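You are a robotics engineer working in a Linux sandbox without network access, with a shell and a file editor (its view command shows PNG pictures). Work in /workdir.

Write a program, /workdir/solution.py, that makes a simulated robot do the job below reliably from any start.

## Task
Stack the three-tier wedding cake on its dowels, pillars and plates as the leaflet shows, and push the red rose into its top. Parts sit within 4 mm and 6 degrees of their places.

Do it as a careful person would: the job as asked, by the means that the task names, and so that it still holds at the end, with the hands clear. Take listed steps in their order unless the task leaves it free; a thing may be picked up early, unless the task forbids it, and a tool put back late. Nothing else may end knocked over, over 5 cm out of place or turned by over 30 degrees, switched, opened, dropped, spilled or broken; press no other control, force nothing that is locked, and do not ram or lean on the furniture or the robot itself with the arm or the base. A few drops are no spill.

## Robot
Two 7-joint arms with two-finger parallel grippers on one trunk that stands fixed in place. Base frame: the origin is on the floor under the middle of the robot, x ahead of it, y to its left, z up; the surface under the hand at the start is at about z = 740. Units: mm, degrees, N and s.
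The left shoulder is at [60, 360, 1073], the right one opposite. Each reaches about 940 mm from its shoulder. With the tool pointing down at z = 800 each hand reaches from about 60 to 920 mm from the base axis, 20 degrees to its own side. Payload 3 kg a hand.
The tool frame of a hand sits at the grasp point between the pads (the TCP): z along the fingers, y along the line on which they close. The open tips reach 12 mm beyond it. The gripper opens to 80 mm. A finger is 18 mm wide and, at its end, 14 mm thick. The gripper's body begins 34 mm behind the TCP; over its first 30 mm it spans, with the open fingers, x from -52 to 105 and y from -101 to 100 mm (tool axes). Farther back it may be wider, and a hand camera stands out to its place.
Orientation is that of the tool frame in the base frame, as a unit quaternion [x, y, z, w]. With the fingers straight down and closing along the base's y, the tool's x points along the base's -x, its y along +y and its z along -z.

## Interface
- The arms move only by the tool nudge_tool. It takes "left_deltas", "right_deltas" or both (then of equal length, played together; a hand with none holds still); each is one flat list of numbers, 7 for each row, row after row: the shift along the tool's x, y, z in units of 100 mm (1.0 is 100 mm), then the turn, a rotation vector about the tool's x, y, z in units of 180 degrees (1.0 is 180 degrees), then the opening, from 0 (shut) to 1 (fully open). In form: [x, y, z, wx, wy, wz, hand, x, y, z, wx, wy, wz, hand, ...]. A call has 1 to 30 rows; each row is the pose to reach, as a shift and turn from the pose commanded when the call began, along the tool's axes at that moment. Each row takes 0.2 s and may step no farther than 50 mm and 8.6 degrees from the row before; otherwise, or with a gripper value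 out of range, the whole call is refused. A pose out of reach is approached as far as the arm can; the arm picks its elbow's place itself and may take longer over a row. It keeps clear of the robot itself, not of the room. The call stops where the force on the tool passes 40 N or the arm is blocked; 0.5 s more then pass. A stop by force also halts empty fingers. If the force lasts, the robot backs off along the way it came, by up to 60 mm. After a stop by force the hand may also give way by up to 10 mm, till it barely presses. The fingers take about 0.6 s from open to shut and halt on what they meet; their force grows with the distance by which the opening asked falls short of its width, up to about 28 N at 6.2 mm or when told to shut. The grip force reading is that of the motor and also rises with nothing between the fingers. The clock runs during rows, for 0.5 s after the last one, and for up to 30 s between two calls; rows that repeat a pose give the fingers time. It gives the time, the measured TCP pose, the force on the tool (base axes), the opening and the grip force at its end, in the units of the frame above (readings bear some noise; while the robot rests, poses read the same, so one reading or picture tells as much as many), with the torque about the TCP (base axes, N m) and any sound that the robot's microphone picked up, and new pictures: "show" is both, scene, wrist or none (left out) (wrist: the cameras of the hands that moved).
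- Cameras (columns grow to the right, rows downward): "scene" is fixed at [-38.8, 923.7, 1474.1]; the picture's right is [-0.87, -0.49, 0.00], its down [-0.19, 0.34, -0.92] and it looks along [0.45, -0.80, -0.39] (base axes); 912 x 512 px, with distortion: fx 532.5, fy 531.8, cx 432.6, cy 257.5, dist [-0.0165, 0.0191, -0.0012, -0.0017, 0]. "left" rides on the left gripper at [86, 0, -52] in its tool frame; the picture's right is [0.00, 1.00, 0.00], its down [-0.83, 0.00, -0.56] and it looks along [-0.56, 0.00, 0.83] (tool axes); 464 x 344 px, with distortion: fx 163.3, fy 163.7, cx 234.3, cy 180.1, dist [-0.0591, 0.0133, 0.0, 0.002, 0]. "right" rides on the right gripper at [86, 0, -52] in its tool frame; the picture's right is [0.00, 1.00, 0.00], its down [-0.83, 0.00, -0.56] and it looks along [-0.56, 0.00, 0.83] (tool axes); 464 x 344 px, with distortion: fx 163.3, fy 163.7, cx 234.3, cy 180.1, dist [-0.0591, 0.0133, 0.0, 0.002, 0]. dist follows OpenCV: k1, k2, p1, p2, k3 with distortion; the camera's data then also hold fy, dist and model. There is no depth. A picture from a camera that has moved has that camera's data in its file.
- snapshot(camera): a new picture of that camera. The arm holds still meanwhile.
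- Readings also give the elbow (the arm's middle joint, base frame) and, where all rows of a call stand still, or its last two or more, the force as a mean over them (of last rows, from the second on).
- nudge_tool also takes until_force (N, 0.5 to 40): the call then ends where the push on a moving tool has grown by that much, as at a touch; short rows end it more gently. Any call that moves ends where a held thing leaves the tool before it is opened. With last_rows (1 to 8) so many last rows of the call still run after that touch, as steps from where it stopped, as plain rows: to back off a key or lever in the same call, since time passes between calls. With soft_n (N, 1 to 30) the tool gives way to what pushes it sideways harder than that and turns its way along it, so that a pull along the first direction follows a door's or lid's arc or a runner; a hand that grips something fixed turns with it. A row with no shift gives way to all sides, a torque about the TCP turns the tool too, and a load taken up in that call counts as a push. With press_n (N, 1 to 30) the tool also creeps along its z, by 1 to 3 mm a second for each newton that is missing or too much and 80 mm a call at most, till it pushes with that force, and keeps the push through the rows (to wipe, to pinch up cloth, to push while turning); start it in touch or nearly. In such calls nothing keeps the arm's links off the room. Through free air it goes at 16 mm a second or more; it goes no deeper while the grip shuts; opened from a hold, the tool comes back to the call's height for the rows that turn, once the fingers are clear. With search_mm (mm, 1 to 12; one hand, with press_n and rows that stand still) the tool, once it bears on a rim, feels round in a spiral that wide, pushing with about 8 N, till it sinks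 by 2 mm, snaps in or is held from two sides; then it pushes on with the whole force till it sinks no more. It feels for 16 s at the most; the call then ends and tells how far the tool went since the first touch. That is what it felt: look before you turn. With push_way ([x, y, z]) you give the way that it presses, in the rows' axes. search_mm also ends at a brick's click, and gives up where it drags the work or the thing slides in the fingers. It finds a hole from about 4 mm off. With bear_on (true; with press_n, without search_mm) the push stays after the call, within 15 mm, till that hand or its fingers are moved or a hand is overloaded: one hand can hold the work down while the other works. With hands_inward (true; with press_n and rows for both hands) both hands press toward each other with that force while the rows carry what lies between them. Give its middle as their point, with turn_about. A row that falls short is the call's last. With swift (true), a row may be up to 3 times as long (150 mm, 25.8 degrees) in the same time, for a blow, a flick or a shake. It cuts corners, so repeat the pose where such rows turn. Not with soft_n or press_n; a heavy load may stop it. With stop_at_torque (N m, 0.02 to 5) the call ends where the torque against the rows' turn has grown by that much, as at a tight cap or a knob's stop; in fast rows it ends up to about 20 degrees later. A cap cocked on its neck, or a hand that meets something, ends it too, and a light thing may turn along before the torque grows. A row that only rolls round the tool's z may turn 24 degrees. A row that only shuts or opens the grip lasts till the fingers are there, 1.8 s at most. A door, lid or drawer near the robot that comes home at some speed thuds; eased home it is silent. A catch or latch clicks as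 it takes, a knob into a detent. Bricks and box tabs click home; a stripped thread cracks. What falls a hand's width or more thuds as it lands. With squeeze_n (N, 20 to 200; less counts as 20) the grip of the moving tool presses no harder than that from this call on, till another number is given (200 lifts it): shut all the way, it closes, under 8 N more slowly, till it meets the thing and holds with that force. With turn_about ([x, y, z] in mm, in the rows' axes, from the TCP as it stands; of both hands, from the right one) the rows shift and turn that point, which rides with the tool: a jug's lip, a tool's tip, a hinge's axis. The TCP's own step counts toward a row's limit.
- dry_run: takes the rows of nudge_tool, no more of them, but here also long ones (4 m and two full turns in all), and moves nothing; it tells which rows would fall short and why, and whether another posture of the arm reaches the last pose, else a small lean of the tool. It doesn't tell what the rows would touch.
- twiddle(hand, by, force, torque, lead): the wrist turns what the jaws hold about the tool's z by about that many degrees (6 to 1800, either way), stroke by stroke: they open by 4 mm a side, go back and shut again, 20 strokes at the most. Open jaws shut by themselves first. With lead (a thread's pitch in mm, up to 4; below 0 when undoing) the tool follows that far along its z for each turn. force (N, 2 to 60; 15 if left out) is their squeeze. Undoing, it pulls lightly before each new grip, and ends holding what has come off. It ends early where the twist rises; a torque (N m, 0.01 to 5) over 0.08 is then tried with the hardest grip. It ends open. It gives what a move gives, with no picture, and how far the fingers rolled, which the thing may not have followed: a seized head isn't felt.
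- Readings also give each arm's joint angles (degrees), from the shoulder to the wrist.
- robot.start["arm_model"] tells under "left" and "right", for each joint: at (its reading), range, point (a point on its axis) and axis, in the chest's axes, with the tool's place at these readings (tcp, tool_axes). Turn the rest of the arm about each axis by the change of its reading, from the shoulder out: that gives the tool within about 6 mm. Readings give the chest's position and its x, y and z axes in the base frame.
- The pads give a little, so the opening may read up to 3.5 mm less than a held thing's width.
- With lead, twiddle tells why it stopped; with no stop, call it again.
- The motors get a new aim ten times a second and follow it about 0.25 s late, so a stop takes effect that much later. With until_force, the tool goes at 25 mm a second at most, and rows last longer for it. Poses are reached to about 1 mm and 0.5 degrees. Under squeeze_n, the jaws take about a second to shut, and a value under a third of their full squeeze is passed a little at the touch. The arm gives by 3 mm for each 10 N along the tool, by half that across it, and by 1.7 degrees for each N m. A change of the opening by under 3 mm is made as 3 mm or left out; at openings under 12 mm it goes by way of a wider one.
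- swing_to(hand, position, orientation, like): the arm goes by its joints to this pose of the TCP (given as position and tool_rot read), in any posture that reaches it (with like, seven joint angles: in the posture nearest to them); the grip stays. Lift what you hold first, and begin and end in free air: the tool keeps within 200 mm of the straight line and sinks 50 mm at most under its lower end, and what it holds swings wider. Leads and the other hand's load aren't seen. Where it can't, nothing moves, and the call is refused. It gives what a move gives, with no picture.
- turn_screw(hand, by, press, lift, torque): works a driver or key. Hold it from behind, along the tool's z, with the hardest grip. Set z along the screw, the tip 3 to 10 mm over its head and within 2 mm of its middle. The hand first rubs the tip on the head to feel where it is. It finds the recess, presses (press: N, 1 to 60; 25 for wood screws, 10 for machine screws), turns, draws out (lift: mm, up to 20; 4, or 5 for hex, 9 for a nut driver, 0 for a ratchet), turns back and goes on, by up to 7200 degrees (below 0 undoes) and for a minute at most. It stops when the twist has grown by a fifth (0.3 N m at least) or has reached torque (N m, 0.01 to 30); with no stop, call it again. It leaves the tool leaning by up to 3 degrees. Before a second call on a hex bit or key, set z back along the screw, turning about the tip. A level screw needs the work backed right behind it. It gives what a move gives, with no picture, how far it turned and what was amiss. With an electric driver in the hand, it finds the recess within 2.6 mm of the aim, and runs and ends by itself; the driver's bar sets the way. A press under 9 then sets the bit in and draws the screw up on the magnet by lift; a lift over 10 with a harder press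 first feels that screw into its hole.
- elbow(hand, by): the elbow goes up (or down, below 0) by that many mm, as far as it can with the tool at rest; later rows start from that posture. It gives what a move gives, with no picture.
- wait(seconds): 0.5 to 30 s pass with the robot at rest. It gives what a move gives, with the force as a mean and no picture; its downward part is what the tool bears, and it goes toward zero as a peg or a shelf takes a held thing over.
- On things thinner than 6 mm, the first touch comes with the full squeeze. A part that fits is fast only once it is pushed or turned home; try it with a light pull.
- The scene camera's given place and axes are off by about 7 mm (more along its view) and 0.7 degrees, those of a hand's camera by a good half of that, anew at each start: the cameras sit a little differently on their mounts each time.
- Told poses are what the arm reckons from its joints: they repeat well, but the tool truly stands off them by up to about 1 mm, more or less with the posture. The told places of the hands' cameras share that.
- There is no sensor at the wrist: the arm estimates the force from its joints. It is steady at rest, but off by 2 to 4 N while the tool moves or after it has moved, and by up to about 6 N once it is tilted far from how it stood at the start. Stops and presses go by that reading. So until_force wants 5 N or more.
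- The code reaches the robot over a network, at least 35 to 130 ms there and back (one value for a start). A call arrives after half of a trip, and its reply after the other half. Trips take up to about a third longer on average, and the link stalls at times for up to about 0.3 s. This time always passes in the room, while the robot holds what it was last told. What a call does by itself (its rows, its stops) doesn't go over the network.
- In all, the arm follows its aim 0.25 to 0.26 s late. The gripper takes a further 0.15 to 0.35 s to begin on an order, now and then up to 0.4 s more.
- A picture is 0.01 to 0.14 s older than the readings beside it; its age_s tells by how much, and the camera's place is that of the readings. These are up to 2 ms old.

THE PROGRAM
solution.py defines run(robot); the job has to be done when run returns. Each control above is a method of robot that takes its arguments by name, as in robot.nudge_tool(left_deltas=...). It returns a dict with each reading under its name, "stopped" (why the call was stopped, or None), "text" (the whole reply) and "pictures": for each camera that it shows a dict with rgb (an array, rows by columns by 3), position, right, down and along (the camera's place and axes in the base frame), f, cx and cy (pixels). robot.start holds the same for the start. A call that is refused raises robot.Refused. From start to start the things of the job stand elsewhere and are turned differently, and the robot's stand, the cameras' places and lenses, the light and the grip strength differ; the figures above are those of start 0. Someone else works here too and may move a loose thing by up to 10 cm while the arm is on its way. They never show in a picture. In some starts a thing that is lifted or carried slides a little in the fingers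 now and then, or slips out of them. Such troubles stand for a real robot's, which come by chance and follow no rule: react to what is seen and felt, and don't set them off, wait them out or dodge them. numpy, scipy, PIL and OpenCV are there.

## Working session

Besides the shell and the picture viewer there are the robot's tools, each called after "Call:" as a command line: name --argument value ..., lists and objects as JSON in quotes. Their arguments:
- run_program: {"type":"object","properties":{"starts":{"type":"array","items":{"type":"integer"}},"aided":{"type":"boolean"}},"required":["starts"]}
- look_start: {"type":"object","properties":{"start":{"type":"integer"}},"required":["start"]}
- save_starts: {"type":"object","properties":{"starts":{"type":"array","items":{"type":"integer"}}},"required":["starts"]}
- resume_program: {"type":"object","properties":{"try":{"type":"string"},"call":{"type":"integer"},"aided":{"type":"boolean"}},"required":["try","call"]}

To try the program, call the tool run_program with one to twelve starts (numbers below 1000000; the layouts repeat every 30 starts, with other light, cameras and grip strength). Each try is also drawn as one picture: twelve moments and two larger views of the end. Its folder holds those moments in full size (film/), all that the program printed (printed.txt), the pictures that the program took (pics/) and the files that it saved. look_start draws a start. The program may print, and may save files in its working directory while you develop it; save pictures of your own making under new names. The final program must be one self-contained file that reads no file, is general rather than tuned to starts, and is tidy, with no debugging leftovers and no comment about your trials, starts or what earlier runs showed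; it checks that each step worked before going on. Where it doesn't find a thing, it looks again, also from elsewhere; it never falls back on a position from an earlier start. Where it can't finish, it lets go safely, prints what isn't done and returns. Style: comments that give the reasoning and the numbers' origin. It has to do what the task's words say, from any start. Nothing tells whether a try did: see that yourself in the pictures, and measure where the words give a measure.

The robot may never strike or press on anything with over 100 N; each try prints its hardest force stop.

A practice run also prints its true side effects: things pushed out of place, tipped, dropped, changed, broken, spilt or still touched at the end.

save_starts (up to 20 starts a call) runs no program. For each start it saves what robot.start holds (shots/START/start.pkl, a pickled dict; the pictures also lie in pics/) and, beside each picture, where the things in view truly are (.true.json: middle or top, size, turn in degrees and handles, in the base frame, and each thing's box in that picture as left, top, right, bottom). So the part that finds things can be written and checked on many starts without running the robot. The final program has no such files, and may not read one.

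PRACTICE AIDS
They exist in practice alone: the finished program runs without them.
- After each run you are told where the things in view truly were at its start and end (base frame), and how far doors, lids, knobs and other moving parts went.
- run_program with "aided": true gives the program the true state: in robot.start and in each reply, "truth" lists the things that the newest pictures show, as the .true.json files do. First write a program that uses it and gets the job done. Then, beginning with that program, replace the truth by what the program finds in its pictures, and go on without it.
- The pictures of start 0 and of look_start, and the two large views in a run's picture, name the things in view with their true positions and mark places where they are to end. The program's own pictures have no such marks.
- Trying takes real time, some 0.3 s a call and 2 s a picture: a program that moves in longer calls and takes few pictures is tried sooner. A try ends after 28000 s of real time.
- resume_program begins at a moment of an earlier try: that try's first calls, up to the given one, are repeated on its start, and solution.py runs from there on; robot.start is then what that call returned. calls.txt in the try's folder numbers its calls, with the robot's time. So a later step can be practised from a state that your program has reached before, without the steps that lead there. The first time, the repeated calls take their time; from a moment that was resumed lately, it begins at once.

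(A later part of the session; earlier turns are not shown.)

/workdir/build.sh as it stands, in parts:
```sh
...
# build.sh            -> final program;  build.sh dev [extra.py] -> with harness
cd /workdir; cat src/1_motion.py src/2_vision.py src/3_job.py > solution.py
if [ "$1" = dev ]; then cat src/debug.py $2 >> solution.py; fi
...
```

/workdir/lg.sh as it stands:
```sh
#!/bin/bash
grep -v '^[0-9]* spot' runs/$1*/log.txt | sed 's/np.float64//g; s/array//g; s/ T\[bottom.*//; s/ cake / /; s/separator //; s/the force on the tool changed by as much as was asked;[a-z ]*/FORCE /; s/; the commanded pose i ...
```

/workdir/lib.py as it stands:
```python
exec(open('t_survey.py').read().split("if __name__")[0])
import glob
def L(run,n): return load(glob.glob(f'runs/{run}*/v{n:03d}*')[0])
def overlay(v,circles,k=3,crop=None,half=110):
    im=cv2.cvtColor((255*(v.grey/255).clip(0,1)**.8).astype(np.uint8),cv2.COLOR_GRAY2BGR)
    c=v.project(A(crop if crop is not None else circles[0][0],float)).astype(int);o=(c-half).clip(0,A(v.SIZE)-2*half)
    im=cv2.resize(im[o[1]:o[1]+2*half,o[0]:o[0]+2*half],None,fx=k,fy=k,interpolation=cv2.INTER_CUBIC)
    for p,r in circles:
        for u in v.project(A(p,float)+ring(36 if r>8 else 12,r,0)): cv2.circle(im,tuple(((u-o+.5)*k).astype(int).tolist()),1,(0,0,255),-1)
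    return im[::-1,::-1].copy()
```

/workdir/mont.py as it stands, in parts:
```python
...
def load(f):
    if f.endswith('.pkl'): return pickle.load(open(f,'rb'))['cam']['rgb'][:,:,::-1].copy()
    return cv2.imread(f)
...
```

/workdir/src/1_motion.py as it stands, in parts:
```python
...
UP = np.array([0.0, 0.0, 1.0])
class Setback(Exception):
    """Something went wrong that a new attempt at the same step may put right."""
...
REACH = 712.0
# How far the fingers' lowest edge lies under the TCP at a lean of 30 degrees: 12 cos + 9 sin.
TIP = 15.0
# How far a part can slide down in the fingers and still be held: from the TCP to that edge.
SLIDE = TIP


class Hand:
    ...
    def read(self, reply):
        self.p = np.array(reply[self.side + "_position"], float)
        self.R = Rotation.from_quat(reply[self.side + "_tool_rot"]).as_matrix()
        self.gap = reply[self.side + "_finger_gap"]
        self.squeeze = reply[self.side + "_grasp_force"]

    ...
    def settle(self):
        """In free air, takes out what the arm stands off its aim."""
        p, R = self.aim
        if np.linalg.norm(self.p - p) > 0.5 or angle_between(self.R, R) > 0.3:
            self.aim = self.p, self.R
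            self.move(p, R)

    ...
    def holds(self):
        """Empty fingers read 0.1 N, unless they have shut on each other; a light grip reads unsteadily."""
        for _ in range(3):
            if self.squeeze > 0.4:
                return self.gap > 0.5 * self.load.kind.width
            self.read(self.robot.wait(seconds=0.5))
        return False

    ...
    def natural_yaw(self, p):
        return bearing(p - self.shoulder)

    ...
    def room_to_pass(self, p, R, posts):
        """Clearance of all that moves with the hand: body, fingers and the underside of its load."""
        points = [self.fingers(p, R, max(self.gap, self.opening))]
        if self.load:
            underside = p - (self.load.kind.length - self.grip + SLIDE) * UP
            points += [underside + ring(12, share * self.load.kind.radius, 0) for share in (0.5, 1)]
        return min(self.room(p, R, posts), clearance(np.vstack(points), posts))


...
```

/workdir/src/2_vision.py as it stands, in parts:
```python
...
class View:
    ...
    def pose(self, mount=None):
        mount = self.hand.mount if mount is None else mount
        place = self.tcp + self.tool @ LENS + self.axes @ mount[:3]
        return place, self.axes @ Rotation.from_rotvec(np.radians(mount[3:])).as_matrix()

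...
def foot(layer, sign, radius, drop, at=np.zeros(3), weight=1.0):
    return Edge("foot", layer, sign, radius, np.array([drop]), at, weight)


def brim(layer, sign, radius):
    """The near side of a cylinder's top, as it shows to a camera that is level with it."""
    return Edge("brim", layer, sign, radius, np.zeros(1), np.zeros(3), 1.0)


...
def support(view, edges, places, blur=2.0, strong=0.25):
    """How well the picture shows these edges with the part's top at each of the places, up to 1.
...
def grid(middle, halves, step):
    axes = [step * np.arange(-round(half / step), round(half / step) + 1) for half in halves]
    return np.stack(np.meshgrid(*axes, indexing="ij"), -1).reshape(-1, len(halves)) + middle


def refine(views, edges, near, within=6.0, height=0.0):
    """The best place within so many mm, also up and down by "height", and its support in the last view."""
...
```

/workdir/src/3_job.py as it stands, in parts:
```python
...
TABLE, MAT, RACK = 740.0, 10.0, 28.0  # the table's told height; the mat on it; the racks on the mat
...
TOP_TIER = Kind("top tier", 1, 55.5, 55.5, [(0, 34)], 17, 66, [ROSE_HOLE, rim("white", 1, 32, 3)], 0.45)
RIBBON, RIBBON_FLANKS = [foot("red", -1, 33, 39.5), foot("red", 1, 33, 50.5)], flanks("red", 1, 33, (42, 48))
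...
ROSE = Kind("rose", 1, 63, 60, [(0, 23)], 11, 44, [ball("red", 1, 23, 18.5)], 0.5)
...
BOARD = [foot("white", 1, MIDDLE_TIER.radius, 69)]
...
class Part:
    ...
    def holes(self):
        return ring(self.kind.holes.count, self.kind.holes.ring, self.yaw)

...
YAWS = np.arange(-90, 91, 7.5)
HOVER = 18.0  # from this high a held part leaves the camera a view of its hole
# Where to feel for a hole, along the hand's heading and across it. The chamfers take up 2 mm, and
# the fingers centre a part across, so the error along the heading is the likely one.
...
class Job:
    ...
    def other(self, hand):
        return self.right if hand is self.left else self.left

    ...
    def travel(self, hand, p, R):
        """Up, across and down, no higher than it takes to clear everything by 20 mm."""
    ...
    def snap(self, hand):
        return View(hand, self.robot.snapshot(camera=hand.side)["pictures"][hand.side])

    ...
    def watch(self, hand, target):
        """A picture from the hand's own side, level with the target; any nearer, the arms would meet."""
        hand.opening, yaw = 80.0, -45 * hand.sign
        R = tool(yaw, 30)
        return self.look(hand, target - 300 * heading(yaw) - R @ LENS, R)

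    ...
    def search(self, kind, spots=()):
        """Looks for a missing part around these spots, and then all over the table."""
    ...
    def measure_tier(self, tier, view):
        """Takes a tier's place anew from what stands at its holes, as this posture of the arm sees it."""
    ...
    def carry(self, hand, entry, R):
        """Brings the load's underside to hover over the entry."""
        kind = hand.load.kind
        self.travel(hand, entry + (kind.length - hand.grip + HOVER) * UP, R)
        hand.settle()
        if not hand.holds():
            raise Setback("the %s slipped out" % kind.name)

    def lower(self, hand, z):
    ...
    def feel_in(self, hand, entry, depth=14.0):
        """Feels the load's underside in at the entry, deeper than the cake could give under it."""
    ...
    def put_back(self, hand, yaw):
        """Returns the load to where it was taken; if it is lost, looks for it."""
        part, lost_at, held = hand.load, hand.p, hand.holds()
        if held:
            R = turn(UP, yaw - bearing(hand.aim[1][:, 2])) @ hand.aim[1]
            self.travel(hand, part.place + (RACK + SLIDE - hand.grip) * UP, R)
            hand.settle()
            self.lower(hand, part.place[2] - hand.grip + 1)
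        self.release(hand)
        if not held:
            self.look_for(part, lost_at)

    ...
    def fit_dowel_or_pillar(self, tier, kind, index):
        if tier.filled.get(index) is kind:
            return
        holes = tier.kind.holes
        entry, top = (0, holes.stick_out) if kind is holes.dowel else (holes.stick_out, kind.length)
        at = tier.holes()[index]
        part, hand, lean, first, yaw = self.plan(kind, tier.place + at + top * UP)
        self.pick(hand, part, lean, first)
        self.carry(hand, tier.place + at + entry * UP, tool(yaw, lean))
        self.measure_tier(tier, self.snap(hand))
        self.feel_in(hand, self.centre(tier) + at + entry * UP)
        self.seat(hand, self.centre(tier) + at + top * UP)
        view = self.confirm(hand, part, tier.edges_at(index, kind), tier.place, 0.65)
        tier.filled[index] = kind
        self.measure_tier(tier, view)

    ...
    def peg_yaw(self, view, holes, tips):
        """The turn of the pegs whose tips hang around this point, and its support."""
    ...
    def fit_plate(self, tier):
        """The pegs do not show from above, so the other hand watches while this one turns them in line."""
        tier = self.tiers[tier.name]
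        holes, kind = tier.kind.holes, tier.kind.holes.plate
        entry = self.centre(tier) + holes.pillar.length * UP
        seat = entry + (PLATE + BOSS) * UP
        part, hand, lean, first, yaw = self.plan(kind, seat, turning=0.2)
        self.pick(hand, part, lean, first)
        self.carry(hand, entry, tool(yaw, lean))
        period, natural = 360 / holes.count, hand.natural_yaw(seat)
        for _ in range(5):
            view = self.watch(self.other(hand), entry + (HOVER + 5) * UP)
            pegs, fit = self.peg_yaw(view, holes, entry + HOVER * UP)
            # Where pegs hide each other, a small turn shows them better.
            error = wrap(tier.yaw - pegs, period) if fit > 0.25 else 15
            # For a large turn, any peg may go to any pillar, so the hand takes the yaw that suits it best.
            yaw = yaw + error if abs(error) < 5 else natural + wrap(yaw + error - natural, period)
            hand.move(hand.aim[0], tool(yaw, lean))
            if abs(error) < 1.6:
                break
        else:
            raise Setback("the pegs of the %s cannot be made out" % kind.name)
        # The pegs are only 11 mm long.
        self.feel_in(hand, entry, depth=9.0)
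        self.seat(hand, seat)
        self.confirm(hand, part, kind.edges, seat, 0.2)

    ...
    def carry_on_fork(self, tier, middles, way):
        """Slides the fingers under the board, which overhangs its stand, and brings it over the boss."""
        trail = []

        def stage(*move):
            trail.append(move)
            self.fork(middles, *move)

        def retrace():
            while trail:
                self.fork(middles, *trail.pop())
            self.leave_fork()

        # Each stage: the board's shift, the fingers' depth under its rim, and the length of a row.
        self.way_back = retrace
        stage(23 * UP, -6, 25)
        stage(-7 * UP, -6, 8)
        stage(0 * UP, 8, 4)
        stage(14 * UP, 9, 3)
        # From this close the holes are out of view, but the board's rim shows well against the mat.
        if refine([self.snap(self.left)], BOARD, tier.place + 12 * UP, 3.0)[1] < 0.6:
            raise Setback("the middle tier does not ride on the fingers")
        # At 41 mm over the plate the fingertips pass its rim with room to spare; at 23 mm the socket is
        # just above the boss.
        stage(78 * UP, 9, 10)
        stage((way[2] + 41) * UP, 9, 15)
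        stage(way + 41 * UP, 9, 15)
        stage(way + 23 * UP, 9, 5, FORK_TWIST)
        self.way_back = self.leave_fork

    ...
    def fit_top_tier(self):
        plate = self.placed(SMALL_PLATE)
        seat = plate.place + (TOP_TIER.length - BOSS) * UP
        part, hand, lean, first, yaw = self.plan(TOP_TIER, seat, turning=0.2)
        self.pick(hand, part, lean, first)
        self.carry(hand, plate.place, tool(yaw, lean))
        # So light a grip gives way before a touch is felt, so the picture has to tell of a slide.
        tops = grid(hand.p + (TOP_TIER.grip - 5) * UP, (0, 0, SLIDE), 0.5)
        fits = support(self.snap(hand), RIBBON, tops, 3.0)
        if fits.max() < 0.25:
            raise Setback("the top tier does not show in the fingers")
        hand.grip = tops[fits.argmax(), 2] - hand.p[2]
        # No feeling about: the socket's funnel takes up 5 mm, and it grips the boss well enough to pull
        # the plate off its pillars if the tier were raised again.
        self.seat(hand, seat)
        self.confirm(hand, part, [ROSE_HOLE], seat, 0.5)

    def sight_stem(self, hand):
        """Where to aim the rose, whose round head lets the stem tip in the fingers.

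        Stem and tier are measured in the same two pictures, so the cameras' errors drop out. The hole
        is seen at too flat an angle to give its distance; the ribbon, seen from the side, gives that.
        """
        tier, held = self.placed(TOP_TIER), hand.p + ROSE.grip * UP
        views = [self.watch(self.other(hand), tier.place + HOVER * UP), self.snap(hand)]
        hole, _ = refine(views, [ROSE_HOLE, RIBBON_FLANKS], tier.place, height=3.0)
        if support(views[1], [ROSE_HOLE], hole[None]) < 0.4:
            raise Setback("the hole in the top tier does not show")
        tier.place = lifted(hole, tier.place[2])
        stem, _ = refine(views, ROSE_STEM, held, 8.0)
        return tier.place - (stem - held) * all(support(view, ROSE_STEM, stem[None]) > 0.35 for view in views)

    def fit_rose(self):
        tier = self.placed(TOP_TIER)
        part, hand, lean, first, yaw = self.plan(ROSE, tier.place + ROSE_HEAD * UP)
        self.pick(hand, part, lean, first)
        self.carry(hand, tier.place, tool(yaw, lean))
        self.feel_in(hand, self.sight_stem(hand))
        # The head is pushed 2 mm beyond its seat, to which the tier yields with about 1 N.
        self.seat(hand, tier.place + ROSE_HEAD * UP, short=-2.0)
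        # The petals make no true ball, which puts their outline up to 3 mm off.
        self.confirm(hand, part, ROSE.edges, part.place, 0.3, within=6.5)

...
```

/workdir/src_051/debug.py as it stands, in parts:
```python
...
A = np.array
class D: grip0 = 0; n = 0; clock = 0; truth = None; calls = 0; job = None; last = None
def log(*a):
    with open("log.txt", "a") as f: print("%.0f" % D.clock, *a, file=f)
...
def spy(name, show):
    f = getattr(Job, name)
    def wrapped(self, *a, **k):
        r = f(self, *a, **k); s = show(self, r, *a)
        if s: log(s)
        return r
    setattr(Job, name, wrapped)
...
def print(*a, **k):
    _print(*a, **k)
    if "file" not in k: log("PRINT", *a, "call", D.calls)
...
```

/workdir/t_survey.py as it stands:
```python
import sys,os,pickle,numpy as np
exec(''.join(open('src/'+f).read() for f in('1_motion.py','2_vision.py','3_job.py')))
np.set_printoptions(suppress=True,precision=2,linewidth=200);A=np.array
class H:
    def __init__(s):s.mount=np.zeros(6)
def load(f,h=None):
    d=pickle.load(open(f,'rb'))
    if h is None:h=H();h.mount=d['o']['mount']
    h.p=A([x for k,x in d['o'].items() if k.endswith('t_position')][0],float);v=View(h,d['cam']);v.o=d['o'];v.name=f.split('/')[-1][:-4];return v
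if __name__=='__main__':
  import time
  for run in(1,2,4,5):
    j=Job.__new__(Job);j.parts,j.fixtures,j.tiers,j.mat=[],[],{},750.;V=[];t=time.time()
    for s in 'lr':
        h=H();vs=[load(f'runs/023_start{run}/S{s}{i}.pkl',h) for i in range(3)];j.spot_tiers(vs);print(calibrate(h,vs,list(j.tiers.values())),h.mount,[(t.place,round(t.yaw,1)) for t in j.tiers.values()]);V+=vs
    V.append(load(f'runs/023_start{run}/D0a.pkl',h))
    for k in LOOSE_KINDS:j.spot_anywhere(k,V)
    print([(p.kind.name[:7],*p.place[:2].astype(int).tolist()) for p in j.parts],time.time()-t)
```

```bash
cd /workdir && python3 - <<'E'
def sub(f,a,b,n=1):
    s=open(f).read(); assert s.count(a)==n,(a,s.count(a)); open(f,'w').write(s.replace(a,b))
m,j='src/1_motion.py','src/3_job.py'
sub(m,'''# How far the fingers' lowest edge lies under the TCP at a lean of 30 degrees: 12 cos + 9 sin.
TIP = 15.0
# How far a part can slide down in the fingers and still be held: from the TCP to that edge.
SLIDE = TIP
''','''# How far the fingers' lowest edge lies under the TCP at a lean of 30 degrees: 12 cos + 9 sin.
# A part may slide down in the fingers until its top is at that edge, and still be held.
TIP = 15.0
''')
sub(m,'''body, fingers and the underside of its load."""''','''body, fingers and its load at the lowest."""''')
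sub(m,"underside = p - (self.load.kind.length - self.grip + SLIDE) * UP","underside = p - (self.load.kind.length + TIP) * UP")
sub(j,"HOVER = 18.0  # from this high a held part leaves the camera a view of its hole\n",
 "HOVER = TIP + 5  # with the TCP this much more than a part's length up, it clears however far it has slid\n")
sub(j,'''        """Brings the load's underside to hover over the entry."""
        kind = hand.load.kind
        self.travel(hand, entry + (kind.length - hand.grip + HOVER) * UP, R)
        hand.settle()
        if not hand.holds():
            raise Setback("the %s slipped out" % kind.name)
''','''        """Brings the load to hover over the entry."""
        kind = hand.load.kind
        self.travel(hand, entry + (kind.length + HOVER) * UP, R)
        hand.settle()
        if not hand.holds():
            raise Setback("the %s slipped out" % kind.name)

    def measure_grip(self, hand, view, edges):
        """Notes if these edges show that the load has slid down in the fingers; returns their support."""
        grips = np.arange(-TIP, hand.grip + 5, 0.5)
        fits = support(view, edges, view.tcp + grips[:, None] * UP, 2.0, 0.6)
        # The picture is good to 4 mm, and the grip as it was taken to 2 mm.
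        if grips[fits.argmax()] < hand.grip - 4:
            hand.grip = grips[fits.argmax()]
        return fits.max()
''')
sub(j,"part.place + (RACK + SLIDE - hand.grip) * UP","part.place + (RACK + TIP) * UP")
sub(j,'''        self.measure_tier(tier, self.snap(hand))
        self.feel_in(''','''        view = self.snap(hand)
        self.measure_grip(hand, view, [brim("white", -1, kind.radius)])
        self.measure_tier(tier, view)
        self.feel_in(''')
sub(j,'''        period, natural = 360 / holes.count, hand.natural_yaw(seat)
        for _ in range(5):
            view = self.watch(self.other(hand), entry + (HOVER + 5) * UP)
            pegs, fit = self.peg_yaw(view, holes, entry + HOVER * UP)
''','''        period, natural, tips = 360 / holes.count, hand.natural_yaw(seat), entry + (HOVER + hand.grip) * UP
        for _ in range(5):
            pegs, fit = self.peg_yaw(self.watch(self.other(hand), tips + 5 * UP), holes, tips)
''')
sub(j,'''        # So light a grip gives way before a touch is felt, so the picture has to tell of a slide.
        tops = grid(hand.p + (TOP_TIER.grip - 5) * UP, (0, 0, SLIDE), 0.5)
        fits = support(self.snap(hand), RIBBON, tops, 3.0)
        if fits.max() < 0.25:
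            raise Setback("the top tier does not show in the fingers")
        hand.grip = tops[fits.argmax(), 2] - hand.p[2]
''','''        if self.measure_grip(hand, self.snap(hand), RIBBON) < 0.12:
            raise Setback("the top tier does not show in the fingers")
''')
sub(j,"hand.p + ROSE.grip * UP","hand.p + hand.grip * UP")
sub(j,'''        self.feel_in(hand, self.sight_stem(hand))
''','''        self.measure_grip(hand, self.snap(hand), ROSE.edges)
        self.feel_in(hand, self.sight_stem(hand))
''')
sub(j,'''        stage(0 * UP, 8, 4)
''','''        # Any deeper, the fingertips' lower edges would come within 3 mm of the mat.
        stage(0 * UP, 6.5, 4)
''')
E
grep -n "SLIDE\|HOVER" src/[123]*.py; awk 'length>120{print FILENAME": "FNR}' src/[123]*.py
cat > x13.py <<'E'
spy("measure_grip", lambda s, r, h, *a: "  v%d grip %.1f fit %.2f" % (D.n, h.grip, r))
E
cat x13.py >> src/debug.py
cat > x14.py <<'E'
# takes the parts high on purpose, without telling the rest of the program
_pick = Job.pick
HIGH = {"long dowel": [0, 20, 12, 22], "long pillar": [25, 0, 12, 20], "short dowel": [20, 0, 12], "short pillar": [24, 12, 18], "top tier": [14], "rose": [6]}
def pick(self, hand, part, lean, yaw):
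    by = HIGH[part.kind.name].pop(0) if HIGH.get(part.kind.name) else 0
    low = self.lower
    self.lower = lambda h, z: low(h, z + by)
    log("  taking it high by", by)
    try: return _pick(self, hand, part, lean, yaw)
    finally: del self.lower
Job.pick = pick
E
./build.sh dev x14.py
```

```text
src/3_job.py:86:HOVER = TIP + 5  # with the TCP this much more than a part's length up, it clears however far it has slid
src/3_job.py:391:        self.travel(hand, entry + (kind.length + HOVER) * UP, R)
src/3_job.py:576:        period, natural, tips = 360 / holes.count, hand.natural_yaw(seat), entry + (HOVER + hand.grip) * UP
src/3_job.py:736:        views = [self.watch(self.other(hand), tier.place + HOVER * UP), self.snap(hand)]
1435 solution.py
```

Call:
run_program --starts '[3,17,22,40]' --aided true

```text
start 3: the program ran to its end; ended at 595 s after 404 calls; force stops 0; side effects: none; picture: runs/067_start3/film.png
truly, at the start (base frame, mm): bottom cake tier middle [795.0, 50.0, 796.0], turned -90.0 degrees; long cake dowel middle [630.0, -115.0, 814.0], turned -90.0 degrees; long cake pillar middle [697.0, -115.0, 780.0], turned -90.0 degrees; long cake dowel middle [630.0, -163.0, 814.0], turned -90.0 degrees; long cake pillar middle [697.0, -177.0, 780.0], turned -90.0 degrees; long cake dowel middle [630.0, -211.0, 814.0], turned -90.0 degrees; long cake pillar middle [697.0, -239.0, 780.0], turned -90.0 degrees; long cake dowel middle [630.0, -259.0, 814.0], turned -90.0 degrees; long cake pillar middle [697.0, -301.0, 780.0], turned -90.0 degrees; large separator plate middle [830.0, -255.0, 765.0], turned -90.0 degrees; middle cake tier middle [700.0, 320.0, 808.0], turned -90.0 degrees; short cake dowel middle [780.0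, -115.0, 797.0], turned -90.0 degrees; short cake pillar middle [630.0, 110.0, 772.0], turned -90.0 degrees; short cake dowel middle [830.0, -115.0, 797.0], turned -90.0 degrees; short cake pillar middle [630.0, 50.0, 772.0], turned -90.0 degrees; short cake dowel middle [880.0, -115.0, 797.0], turned -90.0 degrees
truly, at the end (base frame, mm): bottom cake tier middle [795.0, 50.0, 796.0], turned -90.0 degrees; long cake pillar middle [832.0, 86.0, 872.0], turned -90.0 degrees; long cake pillar middle [715.0, -151.0, 763.0], turned -38.0 degrees; long cake dowel middle [758.0, 86.0, 827.0], turned -70.0 degrees; long cake pillar middle [758.0, 87.0, 872.0], turned -67.0 degrees; long cake dowel middle [758.0, 13.0, 827.0], turned -75.0 degrees; long cake pillar middle [831.0, 13.0, 872.0], turned -90.0 degrees; large separator plate middle [830.0, -255.0, 765.0], turned -90.0 degrees; middle cake tier middle [700.0, 320.0, 808.0], turned -90.0 degrees; short cake dowel middle [780.0, -115.0, 797.0], turned -90.0 degrees; short cake pillar middle [630.0, 110.0, 772.0], turned -90.0 degrees; short cake dowel middle [830.0, -115.0, 797.0], turned -90.0 degrees; short cake pillar middle [630.0, 50.0, 772.0], turned -90.0 degrees; short cake dowel middle [880.0, -115.0, 797.0], turned -90.0 degrees; short cake pillar middle [630.0, -10.0, 772.0], turned -90.0 degrees; small separator plate middle [860.0, 375.0, 765.0], turned -90.0 degrees
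Done: survey of the table
Setback: the fingers closed on nothing
Done: long dowels
Setback: stopped in row 2 (left hand): the held thing left the tool; the commanded pose is now the measured one
Setback: no long pillar is to be seen standing on the table
Setback: no long pillar is to be seen standing on the table
Setback: no long pillar is to be seen standing on the table
Setback: no long pillar is to be seen standing on the table
Setback: no long pillar is to be seen standing on the table
Gave up: five attempts failed. Not done: long pillars, large plate, middle tier, short dowels, short pillars, small plate, top tier, rose.

start 17: the program ran to its end; ended at 868 s after 625 calls; force stops 0; side effects: none; picture: runs/067_start17/film.png
truly, at the start (base frame, mm): bottom cake tier middle [795.0, 50.0, 796.0], turned -90.0 degrees; long cake dowel middle [630.0, -115.0, 814.0], turned -90.0 degrees; long cake pillar middle [697.0, -115.0, 780.0], turned -90.0 degrees; long cake dowel middle [630.0, -163.0, 814.0], turned -90.0 degrees; long cake pillar middle [697.0, -177.0, 780.0], turned -90.0 degrees; long cake dowel middle [630.0, -211.0, 814.0], turned -90.0 degrees; long cake pillar middle [697.0, -239.0, 780.0], turned -90.0 degrees; long cake dowel middle [630.0, -259.0, 814.0], turned -90.0 degrees; long cake pillar middle [697.0, -301.0, 780.0], turned -90.0 degrees; large separator plate middle [830.0, -255.0, 765.0], turned -90.0 degrees; middle cake tier middle [700.0, 320.0, 808.0], turned -90.0 degrees; short cake dowel middle [780.0, -115.0, 797.0], turned -90.0 degrees; short cake pillar middle [630.0, 110.0, 772.0], turned -90.0 degrees; short cake dowel middle [830.0, -115.0, 797.0], turned -90.0 degrees; short cake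 pillar middle [630.0, 50.0, 772.0], turned -90.0 degrees; short cake dowel middle [880.0, -115.0, 797.0], turned -90.0 degrees
truly, at the end (base frame, mm): bottom cake tier middle [795.0, 50.0, 796.0], turned -90.0 degrees; long cake pillar middle [832.0, 12.0, 872.0], turned -90.0 degrees; long cake pillar middle [832.0, 86.0, 872.0], turned -79.0 degrees; long cake pillar middle [757.0, 13.0, 872.0], turned -68.0 degrees; long cake pillar middle [758.0, 87.0, 872.0], turned -90.0 degrees; large separator plate middle [795.0, 50.0, 906.0], turned -91.0 degrees; middle cake tier middle [795.0, 50.0, 943.0], turned -90.0 degrees; short cake pillar middle [828.0, 50.0, 1001.0], turned -90.0 degrees; short cake pillar middle [778.0, 20.0, 1001.0], turned -83.0 degrees; short cake pillar middle [777.0, 79.0, 1001.0], turned -82.0 degrees; small separator plate middle [795.0, 50.0, 1028.0], turned -90.0 degrees; top cake tier middle [795.0, 50.0, 1056.0], turned -91.0 degrees; large red sugar rose middle [795.0, 51.0, 1087.0], turned -69.0 degrees
Done: survey of the table
Setback: the fingers closed on nothing
Done: long dowels
Done: long pillars
Done: large plate
Done: middle tier
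Done: short dowels
Done: short pillars
Done: small plate
Done: top tier
Done: rose

start 22: the program ran to its end; ended at 867 s after 598 calls; force stops 0; side effects: none; picture: runs/067_start22/film.png
truly, at the start (base frame, mm): bottom cake tier middle [795.0, 50.0, 796.0], turned -90.0 degrees; long cake dowel middle [630.0, -115.0, 814.0], turned -90.0 degrees; long cake pillar middle [697.0, -115.0, 780.0], turned -90.0 degrees; long cake dowel middle [630.0, -163.0, 814.0], turned -90.0 degrees; long cake pillar middle [697.0, -177.0, 780.0], turned -90.0 degrees; long cake dowel middle [630.0, -211.0, 814.0], turned -90.0 degrees; long cake pillar middle [697.0, -239.0, 780.0], turned -90.0 degrees; long cake dowel middle [630.0, -259.0, 814.0], turned -90.0 degrees; long cake pillar middle [697.0, -301.0, 780.0], turned -90.0 degrees; large separator plate middle [830.0, -255.0, 765.0], turned -90.0 degrees; middle cake tier middle [700.0, 320.0, 808.0], turned -90.0 degrees; short cake dowel middle [780.0, -115.0, 797.0], turned -90.0 degrees; short cake pillar middle [630.0, 110.0, 772.0], turned -90.0 degrees; short cake dowel middle [830.0, -115.0, 797.0], turned -90.0 degrees; short cake pillar middle [630.0, 50.0, 772.0], turned -90.0 degrees; short cake dowel middle [880.0, -115.0, 797.0], turned -90.0 degrees
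truly, at the end (base frame, mm): bottom cake tier middle [795.0, 50.0, 796.0], turned -90.0 degrees; long cake pillar middle [832.0, 14.0, 872.0], turned -90.0 degrees; long cake pillar middle [831.0, 87.0, 872.0], turned -77.0 degrees; long cake pillar middle [758.0, 13.0, 872.0], turned -66.0 degrees; long cake pillar middle [758.0, 87.0, 872.0], turned -82.0 degrees; large separator plate middle [794.0, 50.0, 906.0], turned -89.0 degrees; middle cake tier middle [794.0, 50.0, 943.0], turned -89.0 degrees; short cake pillar middle [828.0, 50.0, 1001.0], turned -89.0 degrees; short cake pillar middle [778.0, 20.0, 1001.0], turned -82.0 degrees; short cake pillar middle [777.0, 79.0, 1001.0], turned -83.0 degrees; small separator plate middle [794.0, 50.0, 1028.0], turned -89.0 degrees; top cake tier middle [795.0, 49.0, 1056.0], turned -90.0 degrees; large red sugar rose middle [794.0, 49.0, 1087.0], turned -69.0 degrees
Done: survey of the table
Done: long dowels
Done: long pillars
Done: large plate
Done: middle tier
Done: short dowels
Done: short pillars
Done: small plate
Done: top tier
Done: rose

start 40: the program ran to its end; ended at 667 s after 431 calls; force stops 0; side effects: none; picture: runs/067_start40/film.png
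truly, at the start (base frame, mm): bottom cake tier middle [795.0, 50.0, 796.0], turned -90.0 degrees; long cake dowel middle [630.0, -115.0, 814.0], turned -90.0 degrees; long cake pillar middle [697.0, -115.0, 780.0], turned -90.0 degrees; long cake dowel middle [630.0, -163.0, 814.0], turned -90.0 degrees; long cake pillar middle [697.0, -177.0, 780.0], turned -90.0 degrees; long cake dowel middle [630.0, -211.0, 814.0], turned -90.0 degrees; long cake pillar middle [697.0, -239.0, 780.0], turned -90.0 degrees; long cake dowel middle [630.0, -259.0, 814.0], turned -90.0 degrees; long cake pillar middle [697.0, -301.0, 780.0], turned -90.0 degrees; large separator plate middle [830.0, -255.0, 765.0], turned -90.0 degrees; middle cake tier middle [700.0, 320.0, 808.0], turned -90.0 degrees; short cake dowel middle [780.0, -115.0, 797.0], turned -90.0 degrees; short cake pillar middle [630.0, 110.0, 772.0], turned -90.0 degrees; short cake dowel middle [830.0, -115.0, 797.0], turned -90.0 degrees; short cake pillar middle [630.0, 50.0, 772.0], turned -90.0 degrees; short cake dowel middle [880.0, -115.0, 797.0], turned -90.0 degrees
truly, at the end (base frame, mm): bottom cake tier middle [795.0, 50.0, 796.0], turned -90.0 degrees; long cake pillar middle [832.0, 14.0, 872.0], turned -91.0 degrees; long cake pillar middle [758.0, 13.0, 872.0], turned -68.0 degrees; long cake pillar middle [759.0, 88.0, 872.0], turned -90.0 degrees; large separator plate middle [795.0, 51.0, 906.0], turned -90.0 degrees; middle cake tier middle [705.0, 337.0, 808.0], turned -88.0 degrees; short cake dowel middle [780.0, -115.0, 797.0], turned -90.0 degrees; short cake pillar middle [630.0, 110.0, 772.0], turned -90.0 degrees; short cake dowel middle [830.0, -115.0, 797.0], turned -90.0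 degrees; short cake pillar middle [630.0, 50.0, 772.0], turned -90.0 degrees; short cake dowel middle [880.0, -115.0, 797.0], turned -90.0 degrees; short cake pillar middle [630.0, -10.0, 772.0], turned -90.0 degrees; small separator plate middle [860.0, 375.0, 765.0], turned -90.0 degrees; top cake tier middle [865.0, 240.0, 777.0], turned -90.0 degrees; large red sugar rose middle [631.0, -314.0, 783.0], turned -90.0 degrees
Done: survey of the table
Done: long dowels
Done: long pillars
Done: large plate
Setback: the middle tier does not ride on the fingers
Setback: the middle tier does not ride on the fingers
Setback: the middle tier does not ride on the fingers
Setback: the middle tier does not ride on the fingers
Setback: the middle tier does not ride on the fingers
Gave up: five attempts failed. Not done: middle tier, short dowels, short pillars, small plate, top tier, rose.
```

```bash
cd /workdir && ./lg.sh 067_start40 | sed -n '/Done: large plate/,$p' | head -40; echo; ./lg.sh 067_start17 | grep -A4 'Done: large plate' ; ./lg.sh 067_start17 | grep carry_on;  ./lg.sh 067_start22 | grep -B2 carry_on; echo; for s in 17 22; do ./lg.sh 067_start$s | grep 'taking\|held\| grip \|felt\|lower st\|pressed' | sed 's/^[0-9]* *//' | tr '\n' ';' | sed 's/taking it high by/\n/g'; done
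```

```text
402 PRINT Done: large plate call 285
415   v50 enter_fork [795.1  50.2 920. ] d [0.6 0.3 0. ] fit 0.74 T[large plate [795.  51.] y-90 t0 z[891. 921.]]
418   v51 measure_tier [699.5 319.4 843.9] d [-0.6  0.   0.5] fit 1.00 T[middle tier [700. 320.] y-90 t0 z[772. 844.]]
427   v52 measure_tier [699.8 319.9 842.4] d [ 0.3  0.5 -1. ] fit 1.00 T[middle tier [700. 320.] y-90 t0 z[772. 844.]]
434   v53 carry_on_fork [700.  323.  855.4] d [0.2 3.1 0. ] fit 0.58 T[middle tier [701. 322.] y-89 t1 z[781. 858.]]
434 PRINT Setback: the middle tier does not ride on the fingers call 303
468   v54 enter_fork [795.   50.9 920. ] d [-0.1  0.6  0. ] fit 0.74 T[large plate [795.  51.] y-90 t0 z[891. 921.]]
471   v55 measure_tier [700.8 323.  843.9] d [1.  3.1 0.5] fit 1.00 T[middle tier [701. 323.] y-90 t0 z[772. 844.]]
480   v56 measure_tier [701.  323.7 842.6] d [ 0.1  0.6 -0.8] fit 1.00 T[middle tier [701. 323.] y-90 t0 z[772. 844.]]
486   v57 carry_on_fork [702.8 326.5 855.4] d [1.9 2.9 0. ] fit 0.56 T[middle tier [702. 325.] y-89 t1 z[781. 856.]]
486 PRINT Setback: the middle tier does not ride on the fingers call 332
520   v58 enter_fork [794.8  50.4 920. ] d [-0.1 -0.5  0. ] fit 0.74 T[large plate [795.  51.] y-90 t0 z[891. 921.]]
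523   v59 measure_tier [701.3 326.  844.2] d [0.4 2.3 0.8] fit 1.00 T[middle tier [702. 326.] y-89 t0 z[772. 844.]]
532   v60 measure_tier [701.8 326.8 842.9] d [ 0.5  0.9 -0.5] fit 1.00 T[middle tier [702. 326.] y-89 t0 z[772. 844.]]
538   v61 carry_on_fork [703.  330.  855.4] d [1.1 3.1 0. ] fit 0.44 T[middle tier [703. 329.] y-88 t1 z[782. 858.]]
538 PRINT Setback: the middle tier does not ride on the fingers call 361
572   v62 enter_fork [795.2  50.4 920. ] d [0.4 0.  0. ] fit 0.75 T[large plate [795.  51.] y-90 t0 z[891. 921.]]
575   v63 measure_tier [702.3 328.8 843.5] d [0.5 2.  0.1] fit 1.00 T[middle tier [703. 330.] y-88 t0 z[772. 844.]]
584   v64 measure_tier [702.5 330.3 842.6] d [ 0.1  1.5 -0.8] fit 1.00 T[middle tier [703. 330.] y-88 t0 z[772. 844.]]
590   v65 carry_on_fork [703.2 333.8 855.4] d [0.7 3.5 0. ] fit 0.55 T[middle tier [703. 332.] y-87 t2 z[780. 858.]]
590 PRINT Setback: the middle tier does not ride on the fingers call 390
624   v66 enter_fork [795.   50.4 920. ] d [-0.1  0.   0. ] fit 0.74 T[large plate [795.  51.] y-90 t0 z[891. 921.]]
627   v67 measure_tier [703.1 332.8 843.7] d [0.6 2.5 0.4] fit 1.00 T[middle tier [704. 334.] y-88 t0 z[772. 844.]]
636   v68 measure_tier [703.3 333.8 842.9] d [ 0.1  1.  -0.5] fit 1.00 T[middle tier [704. 334.] y-88 t0 z[772. 844.]]
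643   v69 carry_on_fork [705.3 337.8 855.4] d [2. 4. 0.] fit 0.45 T[middle tier [705. 337.] y-87 t1 z[782. 858.]]
643 PRINT Setback: the middle tier does not ride on the fingers call 419
643 PRINT Gave up: five attempts failed. Not done: middle tier, short dowels, short pillars, small plate, top tier, rose. call 419
667 end cpu 21 calls 431 pics 69

434 PRINT Done: large plate call 313
447   v55 enter_fork [795.1  49.5 920.8] d [0.4 0.  0. ] fit 0.69 T[large plate [795.  50.] y-89 t0 z[891. 921.]]
450   v56 measure_tier [699.9 319.1 844.7] d [-0.1  1.1  0.3] fit 1.00 T[middle tier [700. 320.] y-90 t0 z[772. 844.]]
459   v57 measure_tier [699.9 320.4 843.9] d [ 0.   1.4 -0.5] fit 1.00 T[middle tier [700. 320.] y-90 t0 z[772. 844.]]
465   v58 carry_on_fork [701.1 321.7 856.4] d [1.2 1.3 0. ] fit 0.96 T[middle tier [701. 320.] y-90 t1 z[781. 857.]]
465   v58 carry_on_fork [701.1 321.7 856.4] d [1.2 1.3 0. ] fit 0.96 T[middle tier [701. 320.] y-90 t1 z[781. 857.]]
426   v51 measure_tier [700.1 319.7 843.7] d [0.  0.1 0.5] fit 1.00 T[middle tier [700. 320.] y-90 t0 z[772. 844.]]
435   v52 measure_tier [700.4 319.9 844.2] d [0.4 0.2 1. ] fit 1.00 T[middle tier [700. 320.] y-90 t0 z[772. 844.]]
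442   v53 carry_on_fork [699.9 320.6 855.3] d [-0.5  0.6  0. ] fit 0.89 T[middle tier [701. 319.] y-90 t2 z[778. 856.]]


 0;held long dowel off [-0.3  0.4  0.4] tilt 0;v11 grip 10.0 fit 0.96;
 20;held long dowel off [  0.3   0.1 -21.1] tilt 0;v15 grip -10.0 fit 0.93;grip was -10.0;
 12;held long dowel off [  1.2   0.3 -11.9] tilt 0;v19 grip -1.5 fit 0.98;grip was -1.5;
 22;
 0;held long dowel off [3.4 2.1 0.7] tilt 4;v28 grip 10.0 fit 0.98;lower stopped at [757.   12.7 923.7] goal 878.8;pressed home long dowel;
 25;held long pillar off [  0.1   0.9 -24.4] tilt 2;v33 grip -9.5 fit 0.51;grip was -9.5;
 0;held long pillar off [ 1.   0.6 -0.1] tilt 0;v38 grip 12.0 fit 0.69;
 12;held long pillar off [  1.6   1.3 -12.7] tilt 1;v43 grip 0.0 fit 0.75;grip was 0.0;
 20;held long pillar off [  0.7   1.3 -19.5] tilt 1;v48 grip -8.0 fit 0.49;grip was -8.0;
 0;held large plate off [-0.2 -0.2  0.7] tilt 0;
 20;held short dowel off [  1.3   0.3 -19.8] tilt 1;v63 grip -10.0 fit 0.91;grip was -10.0;
 0;held short dowel off [ 0.9  0.9 -0.6] tilt 0;v67 grip 9.0 fit 0.98;
 12;held short dowel off [  0.7   0.6 -12. ] tilt 0;v71 grip -3.5 fit 0.99;grip was -3.5;
 24;held short pillar off [  0.    0.8 -24.1] tilt 1;v76 grip -9.0 fit 0.55;grip was -9.0;
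 12;held short pillar off [ -0.6   0.9 -10.8] tilt 1;v81 grip 1.5 fit 0.62;grip was 1.5;
 18;held short pillar off [  0.6   0.1 -18.3] tilt 1;v86 grip -5.5 fit 0.59;grip was -5.5;
 0;
 14;stop ['set_opening'] row 2 (left hand): the held thing left the tool  [-2.9, -1.1, -0.8] [1.7, -0.6, 0.4];v96 grip 3.5 fit 0.32;grip was 3.5;
 6;v101 grip 5.0 fit 0.56;grip was 5.0;
 0;held long dowel off [-0.1 -0.3  0. ] tilt 0;v11 grip 10.0 fit 0.95;
 20;held long dowel off [  0.1  -1.2 -19.2] tilt 0;v15 grip -10.0 fit 0.91;grip was -10.0;
 12;held long dowel off [  0.5  -1.  -12.1] tilt 0;v19 grip -1.5 fit 0.97;grip was -1.5;
 22;held long dowel off [  0.8   0.  -20.6] tilt 1;v23 grip -10.0 fit 0.92;grip was -10.0;
 25;held long pillar off [ -0.3   0.  -24.7] tilt 1;v28 grip -9.5 fit 0.48;grip was -9.5;
 0;held long pillar off [-0.5 -0.4  0.2] tilt 0;v33 grip 12.0 fit 0.76;
 12;held long pillar off [ -0.4   0.4 -11. ] tilt 0;v38 grip 1.5 fit 0.72;grip was 1.5;
 20;held long pillar off [ -0.7   0.2 -19.5] tilt 0;v43 grip -7.5 fit 0.48;grip was -7.5;
 0;held large plate off [1.  0.  0.8] tilt 0;
 20;held short dowel off [  0.    0.5 -18.5] tilt 0;v58 grip -10.0 fit 0.94;grip was -10.0;
 0;held short dowel off [-0.1  0.8 -0.2] tilt 0;v62 grip 9.0 fit 0.97;
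 12;held short dowel off [ -0.6   0.5 -12.3] tilt 0;v66 grip -3.0 fit 0.99;grip was -3.0;
 24;held short pillar off [ -0.5   0.1 -22.3] tilt 1;v71 grip -8.5 fit 0.39;grip was -8.5;
 12;held short pillar off [  1.   -0.5 -12.5] tilt 0;v76 grip 0.0 fit 0.57;grip was 0.0;
 18;v81 grip -5.0 fit 0.45;grip was -5.0;
 0;
 14;v91 grip 3.0 fit 0.34;grip was 3.0;
 6;v96 grip 5.0 fit 0.52;lower stopped at [ 795.    50.7 1117.3] goal 1110.2;grip was 5.0;pressed home rose;
```

```bash
cd /workdir && grep -h 'carry_on_fork \[' runs/0[4-6]*/log.txt | sed 's/.*fit \([0-9.]*\).*/\1/' | sort | tr '\n' ' '; grep carry_on_fork runs/046_start40/log.txt; cat > t_fork.py <<'E'
exec(open('lib.py').read())
ims=[]
for run,n,p in (('067_start40',53,(700,323,855.4)),('067_start17',58,(701.1,321.7,856.4))):
    v=L(run,n); p=A(p)
    print(v.pose()[0]-p)
    for dz in (-12,-6,-3,-1.5,0,1.5,3,5):
        q,f=refine([v],BOARD,p+dz*UP,6.0); print('  ',dz,q-p,round(float(f),2))
    ims.append(overlay(v,[(p-69*UP,76.5)],k=2,crop=v.tcp,half=220))
cv2.imwrite('mh.png',np.hstack(ims))
E
python3 t_fork.py
```

```text
0.44 0.45 0.55 0.56 0.58 0.61 0.73 0.75 0.76 0.76 0.77 0.77 0.79 0.80 0.82 0.89 0.90 0.90 0.90 0.91 0.92 0.92 0.92 0.92 0.93 0.93 0.94 0.94 0.95 0.95 0.95 0.95 0.96 0.96 0.96 0.96 0.96 0.97 0.97 0.97 0.97 0.97 0.97 0.97 0.97 0.98 0.98 0.98 0.98 0.98 439   v53 carry_on_fork [700.7 320.7 856.1] d [0.8 1.3 0. ] fit 0.92 T[middle cake tier [701. 320.] y-89 t1 z[783. 857.]]
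[ 3.95 66.   14.32]
   -12 [  3.85   2.5  -12.  ] 0.44
   -6 [-0.55  1.3  -6.  ] 0.7
   -3 [ 2.35  0.5  -3.  ] 0.76
   -1.5 [ 0.    0.35 -1.5 ] 0.69
   0 [0.15 0.   0.  ] 0.57
   1.5 [ 2.3  -0.15  1.5 ] 0.56
   3 [ 1.   -1.15  3.  ] 0.53
   5 [ 1.   -1.35  5.  ] 0.52
[ 4.96 73.12 26.79]
   -12 [  0.15   0.5  -12.  ] 0.66
   -6 [ 0.   0.5 -6. ] 0.94
   -3 [ 1.15  0.15 -3.  ] 0.94
   -1.5 [ 0.2   0.35 -1.5 ] 0.96
   0 [0.15 0.   0.  ] 0.95
   1.5 [ 0.  -0.5  1.5] 0.96
   3 [ 0.  -0.8  3. ] 0.97
   5 [ 0. -1.  5.] 0.92
```

View /workdir/mh.png

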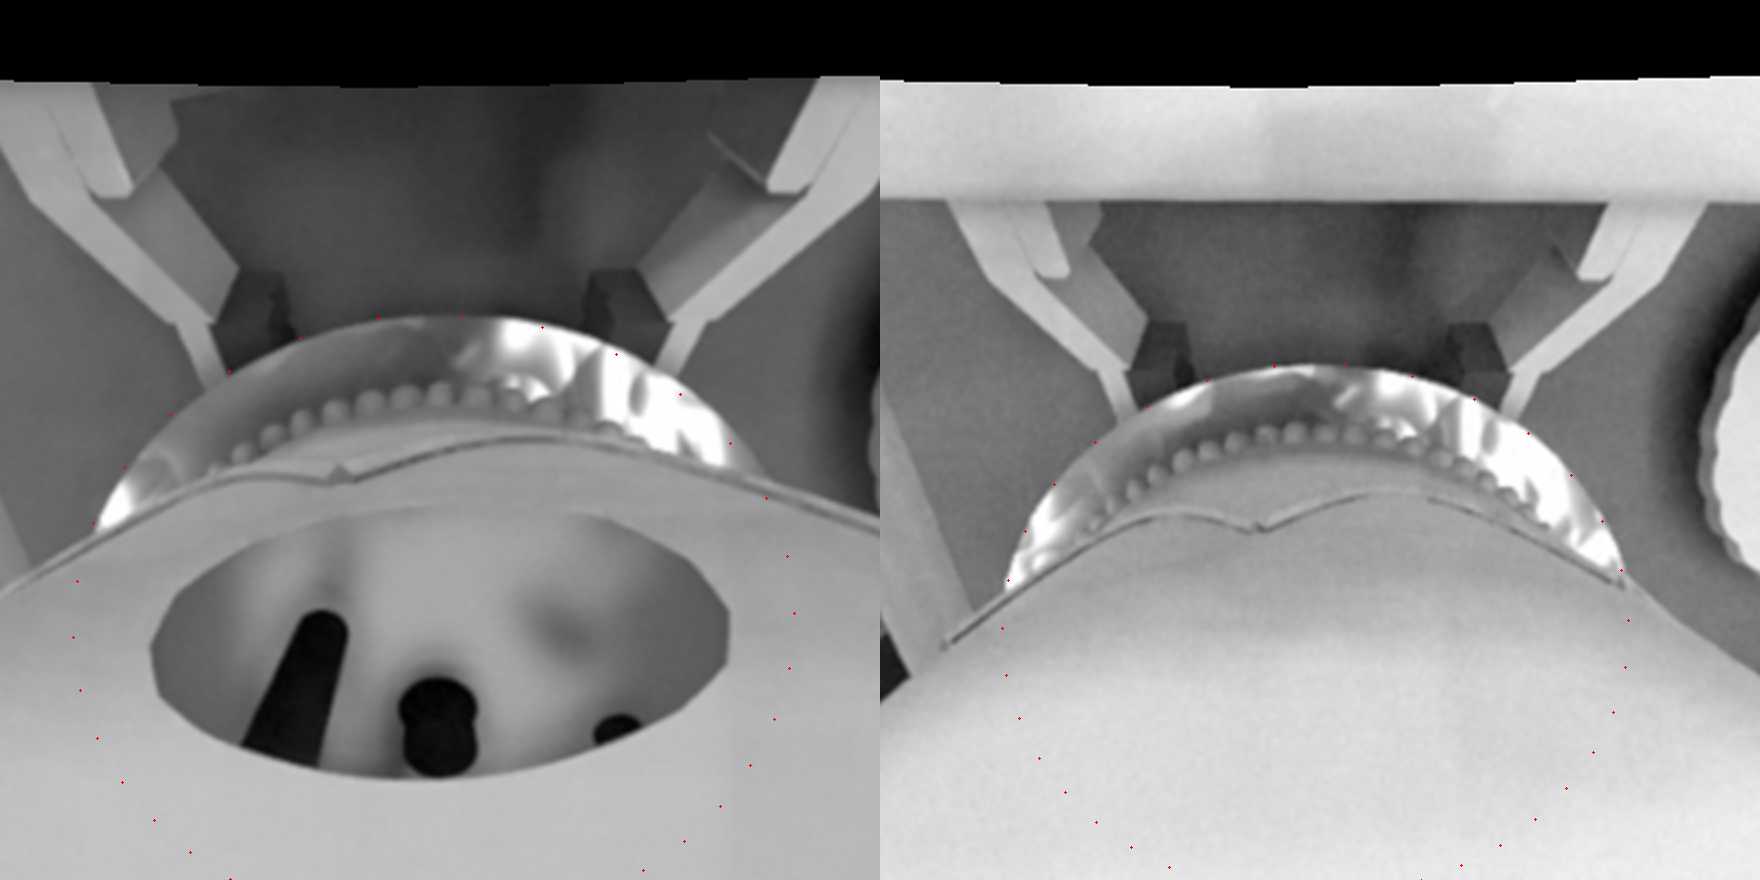

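```bash
cd /workdir && cat > t_fork2.py <<'E'
exec(open('lib.py').read())
import re
from multiprocessing import Pool
rows=[]
for f in sorted(glob.glob('runs/0[3-6]*/log.txt')):
    for l in open(f):
        m=re.search(r'v(\d+) carry_on_fork \[([^\]]*)\] d \[([^\]]*)\]',l)
        if m:
            g=glob.glob(f[:-7]+'v%03d_carry*'%int(m.group(1)))
            if g: rows.append((g[0],A(m.group(2).split(),float)-A(m.group(3).split(),float)))
E={'white':[foot("white",1,76.5,69)],'warm':[foot("warm",1,76.5,69)],'wood':[foot("wood",1,76.5,69)],'both':[foot("white",1,76.5,69),foot("warm",1,76.5,69)]}
W=[(0,-12,-12),(0,-25,-12),(20,0,-12),(-20,0,-12),(0,-60,-12),(0,0,-12),(0,14,-12)]
def one(r):
    v=load(r[0])
    return [[refine([v],e,r[1]+A(d,float),3.0)[1] for d in [(0,0,0)]+[tuple(-x for x in w) for w in W]] for e in E.values()]
cv2.setNumThreads(1)
with Pool(4) as p: R=A(p.map(one,rows))
print(len(rows),W)
for i,k in enumerate(E): print(k,'true',np.percentile(R[:,i,0],[0,5,10,25,50]),'wrong max',R[:,i,1:].max(0),'median',np.median(R[:,i,1:],0))
E
python3 t_fork2.py
```

```text
50 [(0, -12, -12), (0, -25, -12), (20, 0, -12), (-20, 0, -12), (0, -60, -12), (0, 0, -12), (0, 14, -12)]
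white true [0.44 0.55 0.6  0.8  0.93] wrong max [0.3  0.31 0.3  0.22 0.29 0.9  0.56] median [ 0.14  0.08 -0.05 -0.14  0.14  0.48  0.17]
warm true [0.29 0.33 0.38 0.41 0.45] wrong max [0.13 0.05 0.15 0.15 0.06 0.49 0.25] median [ 0.05 -0.06  0.04  0.05 -0.01  0.29  0.17]
wood true [-0.31 -0.13 -0.1   0.03  0.11] wrong max [0.28 0.31 0.36 0.38 0.22 0.3  0.52] median [ 0.1   0.07  0.07  0.18  0.12 -0.11  0.18]
both true [0.38 0.49 0.51 0.64 0.69] wrong max [0.16 0.18 0.18 0.12 0.14 0.7  0.23] median [ 0.05  0.03 -0.05 -0.09  0.05  0.37  0.1 ]
```

```bash
cd /workdir && python3 - <<'E'
import pickle,glob,numpy as np
np.set_printoptions(suppress=True,precision=2,linewidth=200)
Z=[]
for f in sorted(glob.glob('runs/0[4-6]*/state_survey_of_the_table.pkl')):
    st=pickle.load(open(f,'rb'))
    g=sorted(glob.glob(f.replace('state_survey_of_the_table.pkl','v00*_tour.pkl')))
    T={}
    for h in g:
        for t in pickle.load(open(h,'rb'))['o']['truth'] or []: T[t['name']]=t['foot_top_z'][1]
    P={n:p for n,p,*_ in st['parts']}
    if 'middle cake tier' in T: Z.append([P['bottom tier'][2]-T['bottom cake tier'],P['middle tier'][2]-T['middle cake tier'],st['mat']+94-T['middle cake tier'],T['middle cake tier']])
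Z=np.array(Z);print(len(Z),Z.mean(0),Z.std(0),Z.min(0),Z.max(0))
E
```

```text
56 [  0.29   0.41   0.35 844.  ] [0.49 0.66 0.54 0.  ] [ -0.97  -0.81  -0.8  844.  ] [  1.31   2.08   1.68 844.  ]
```

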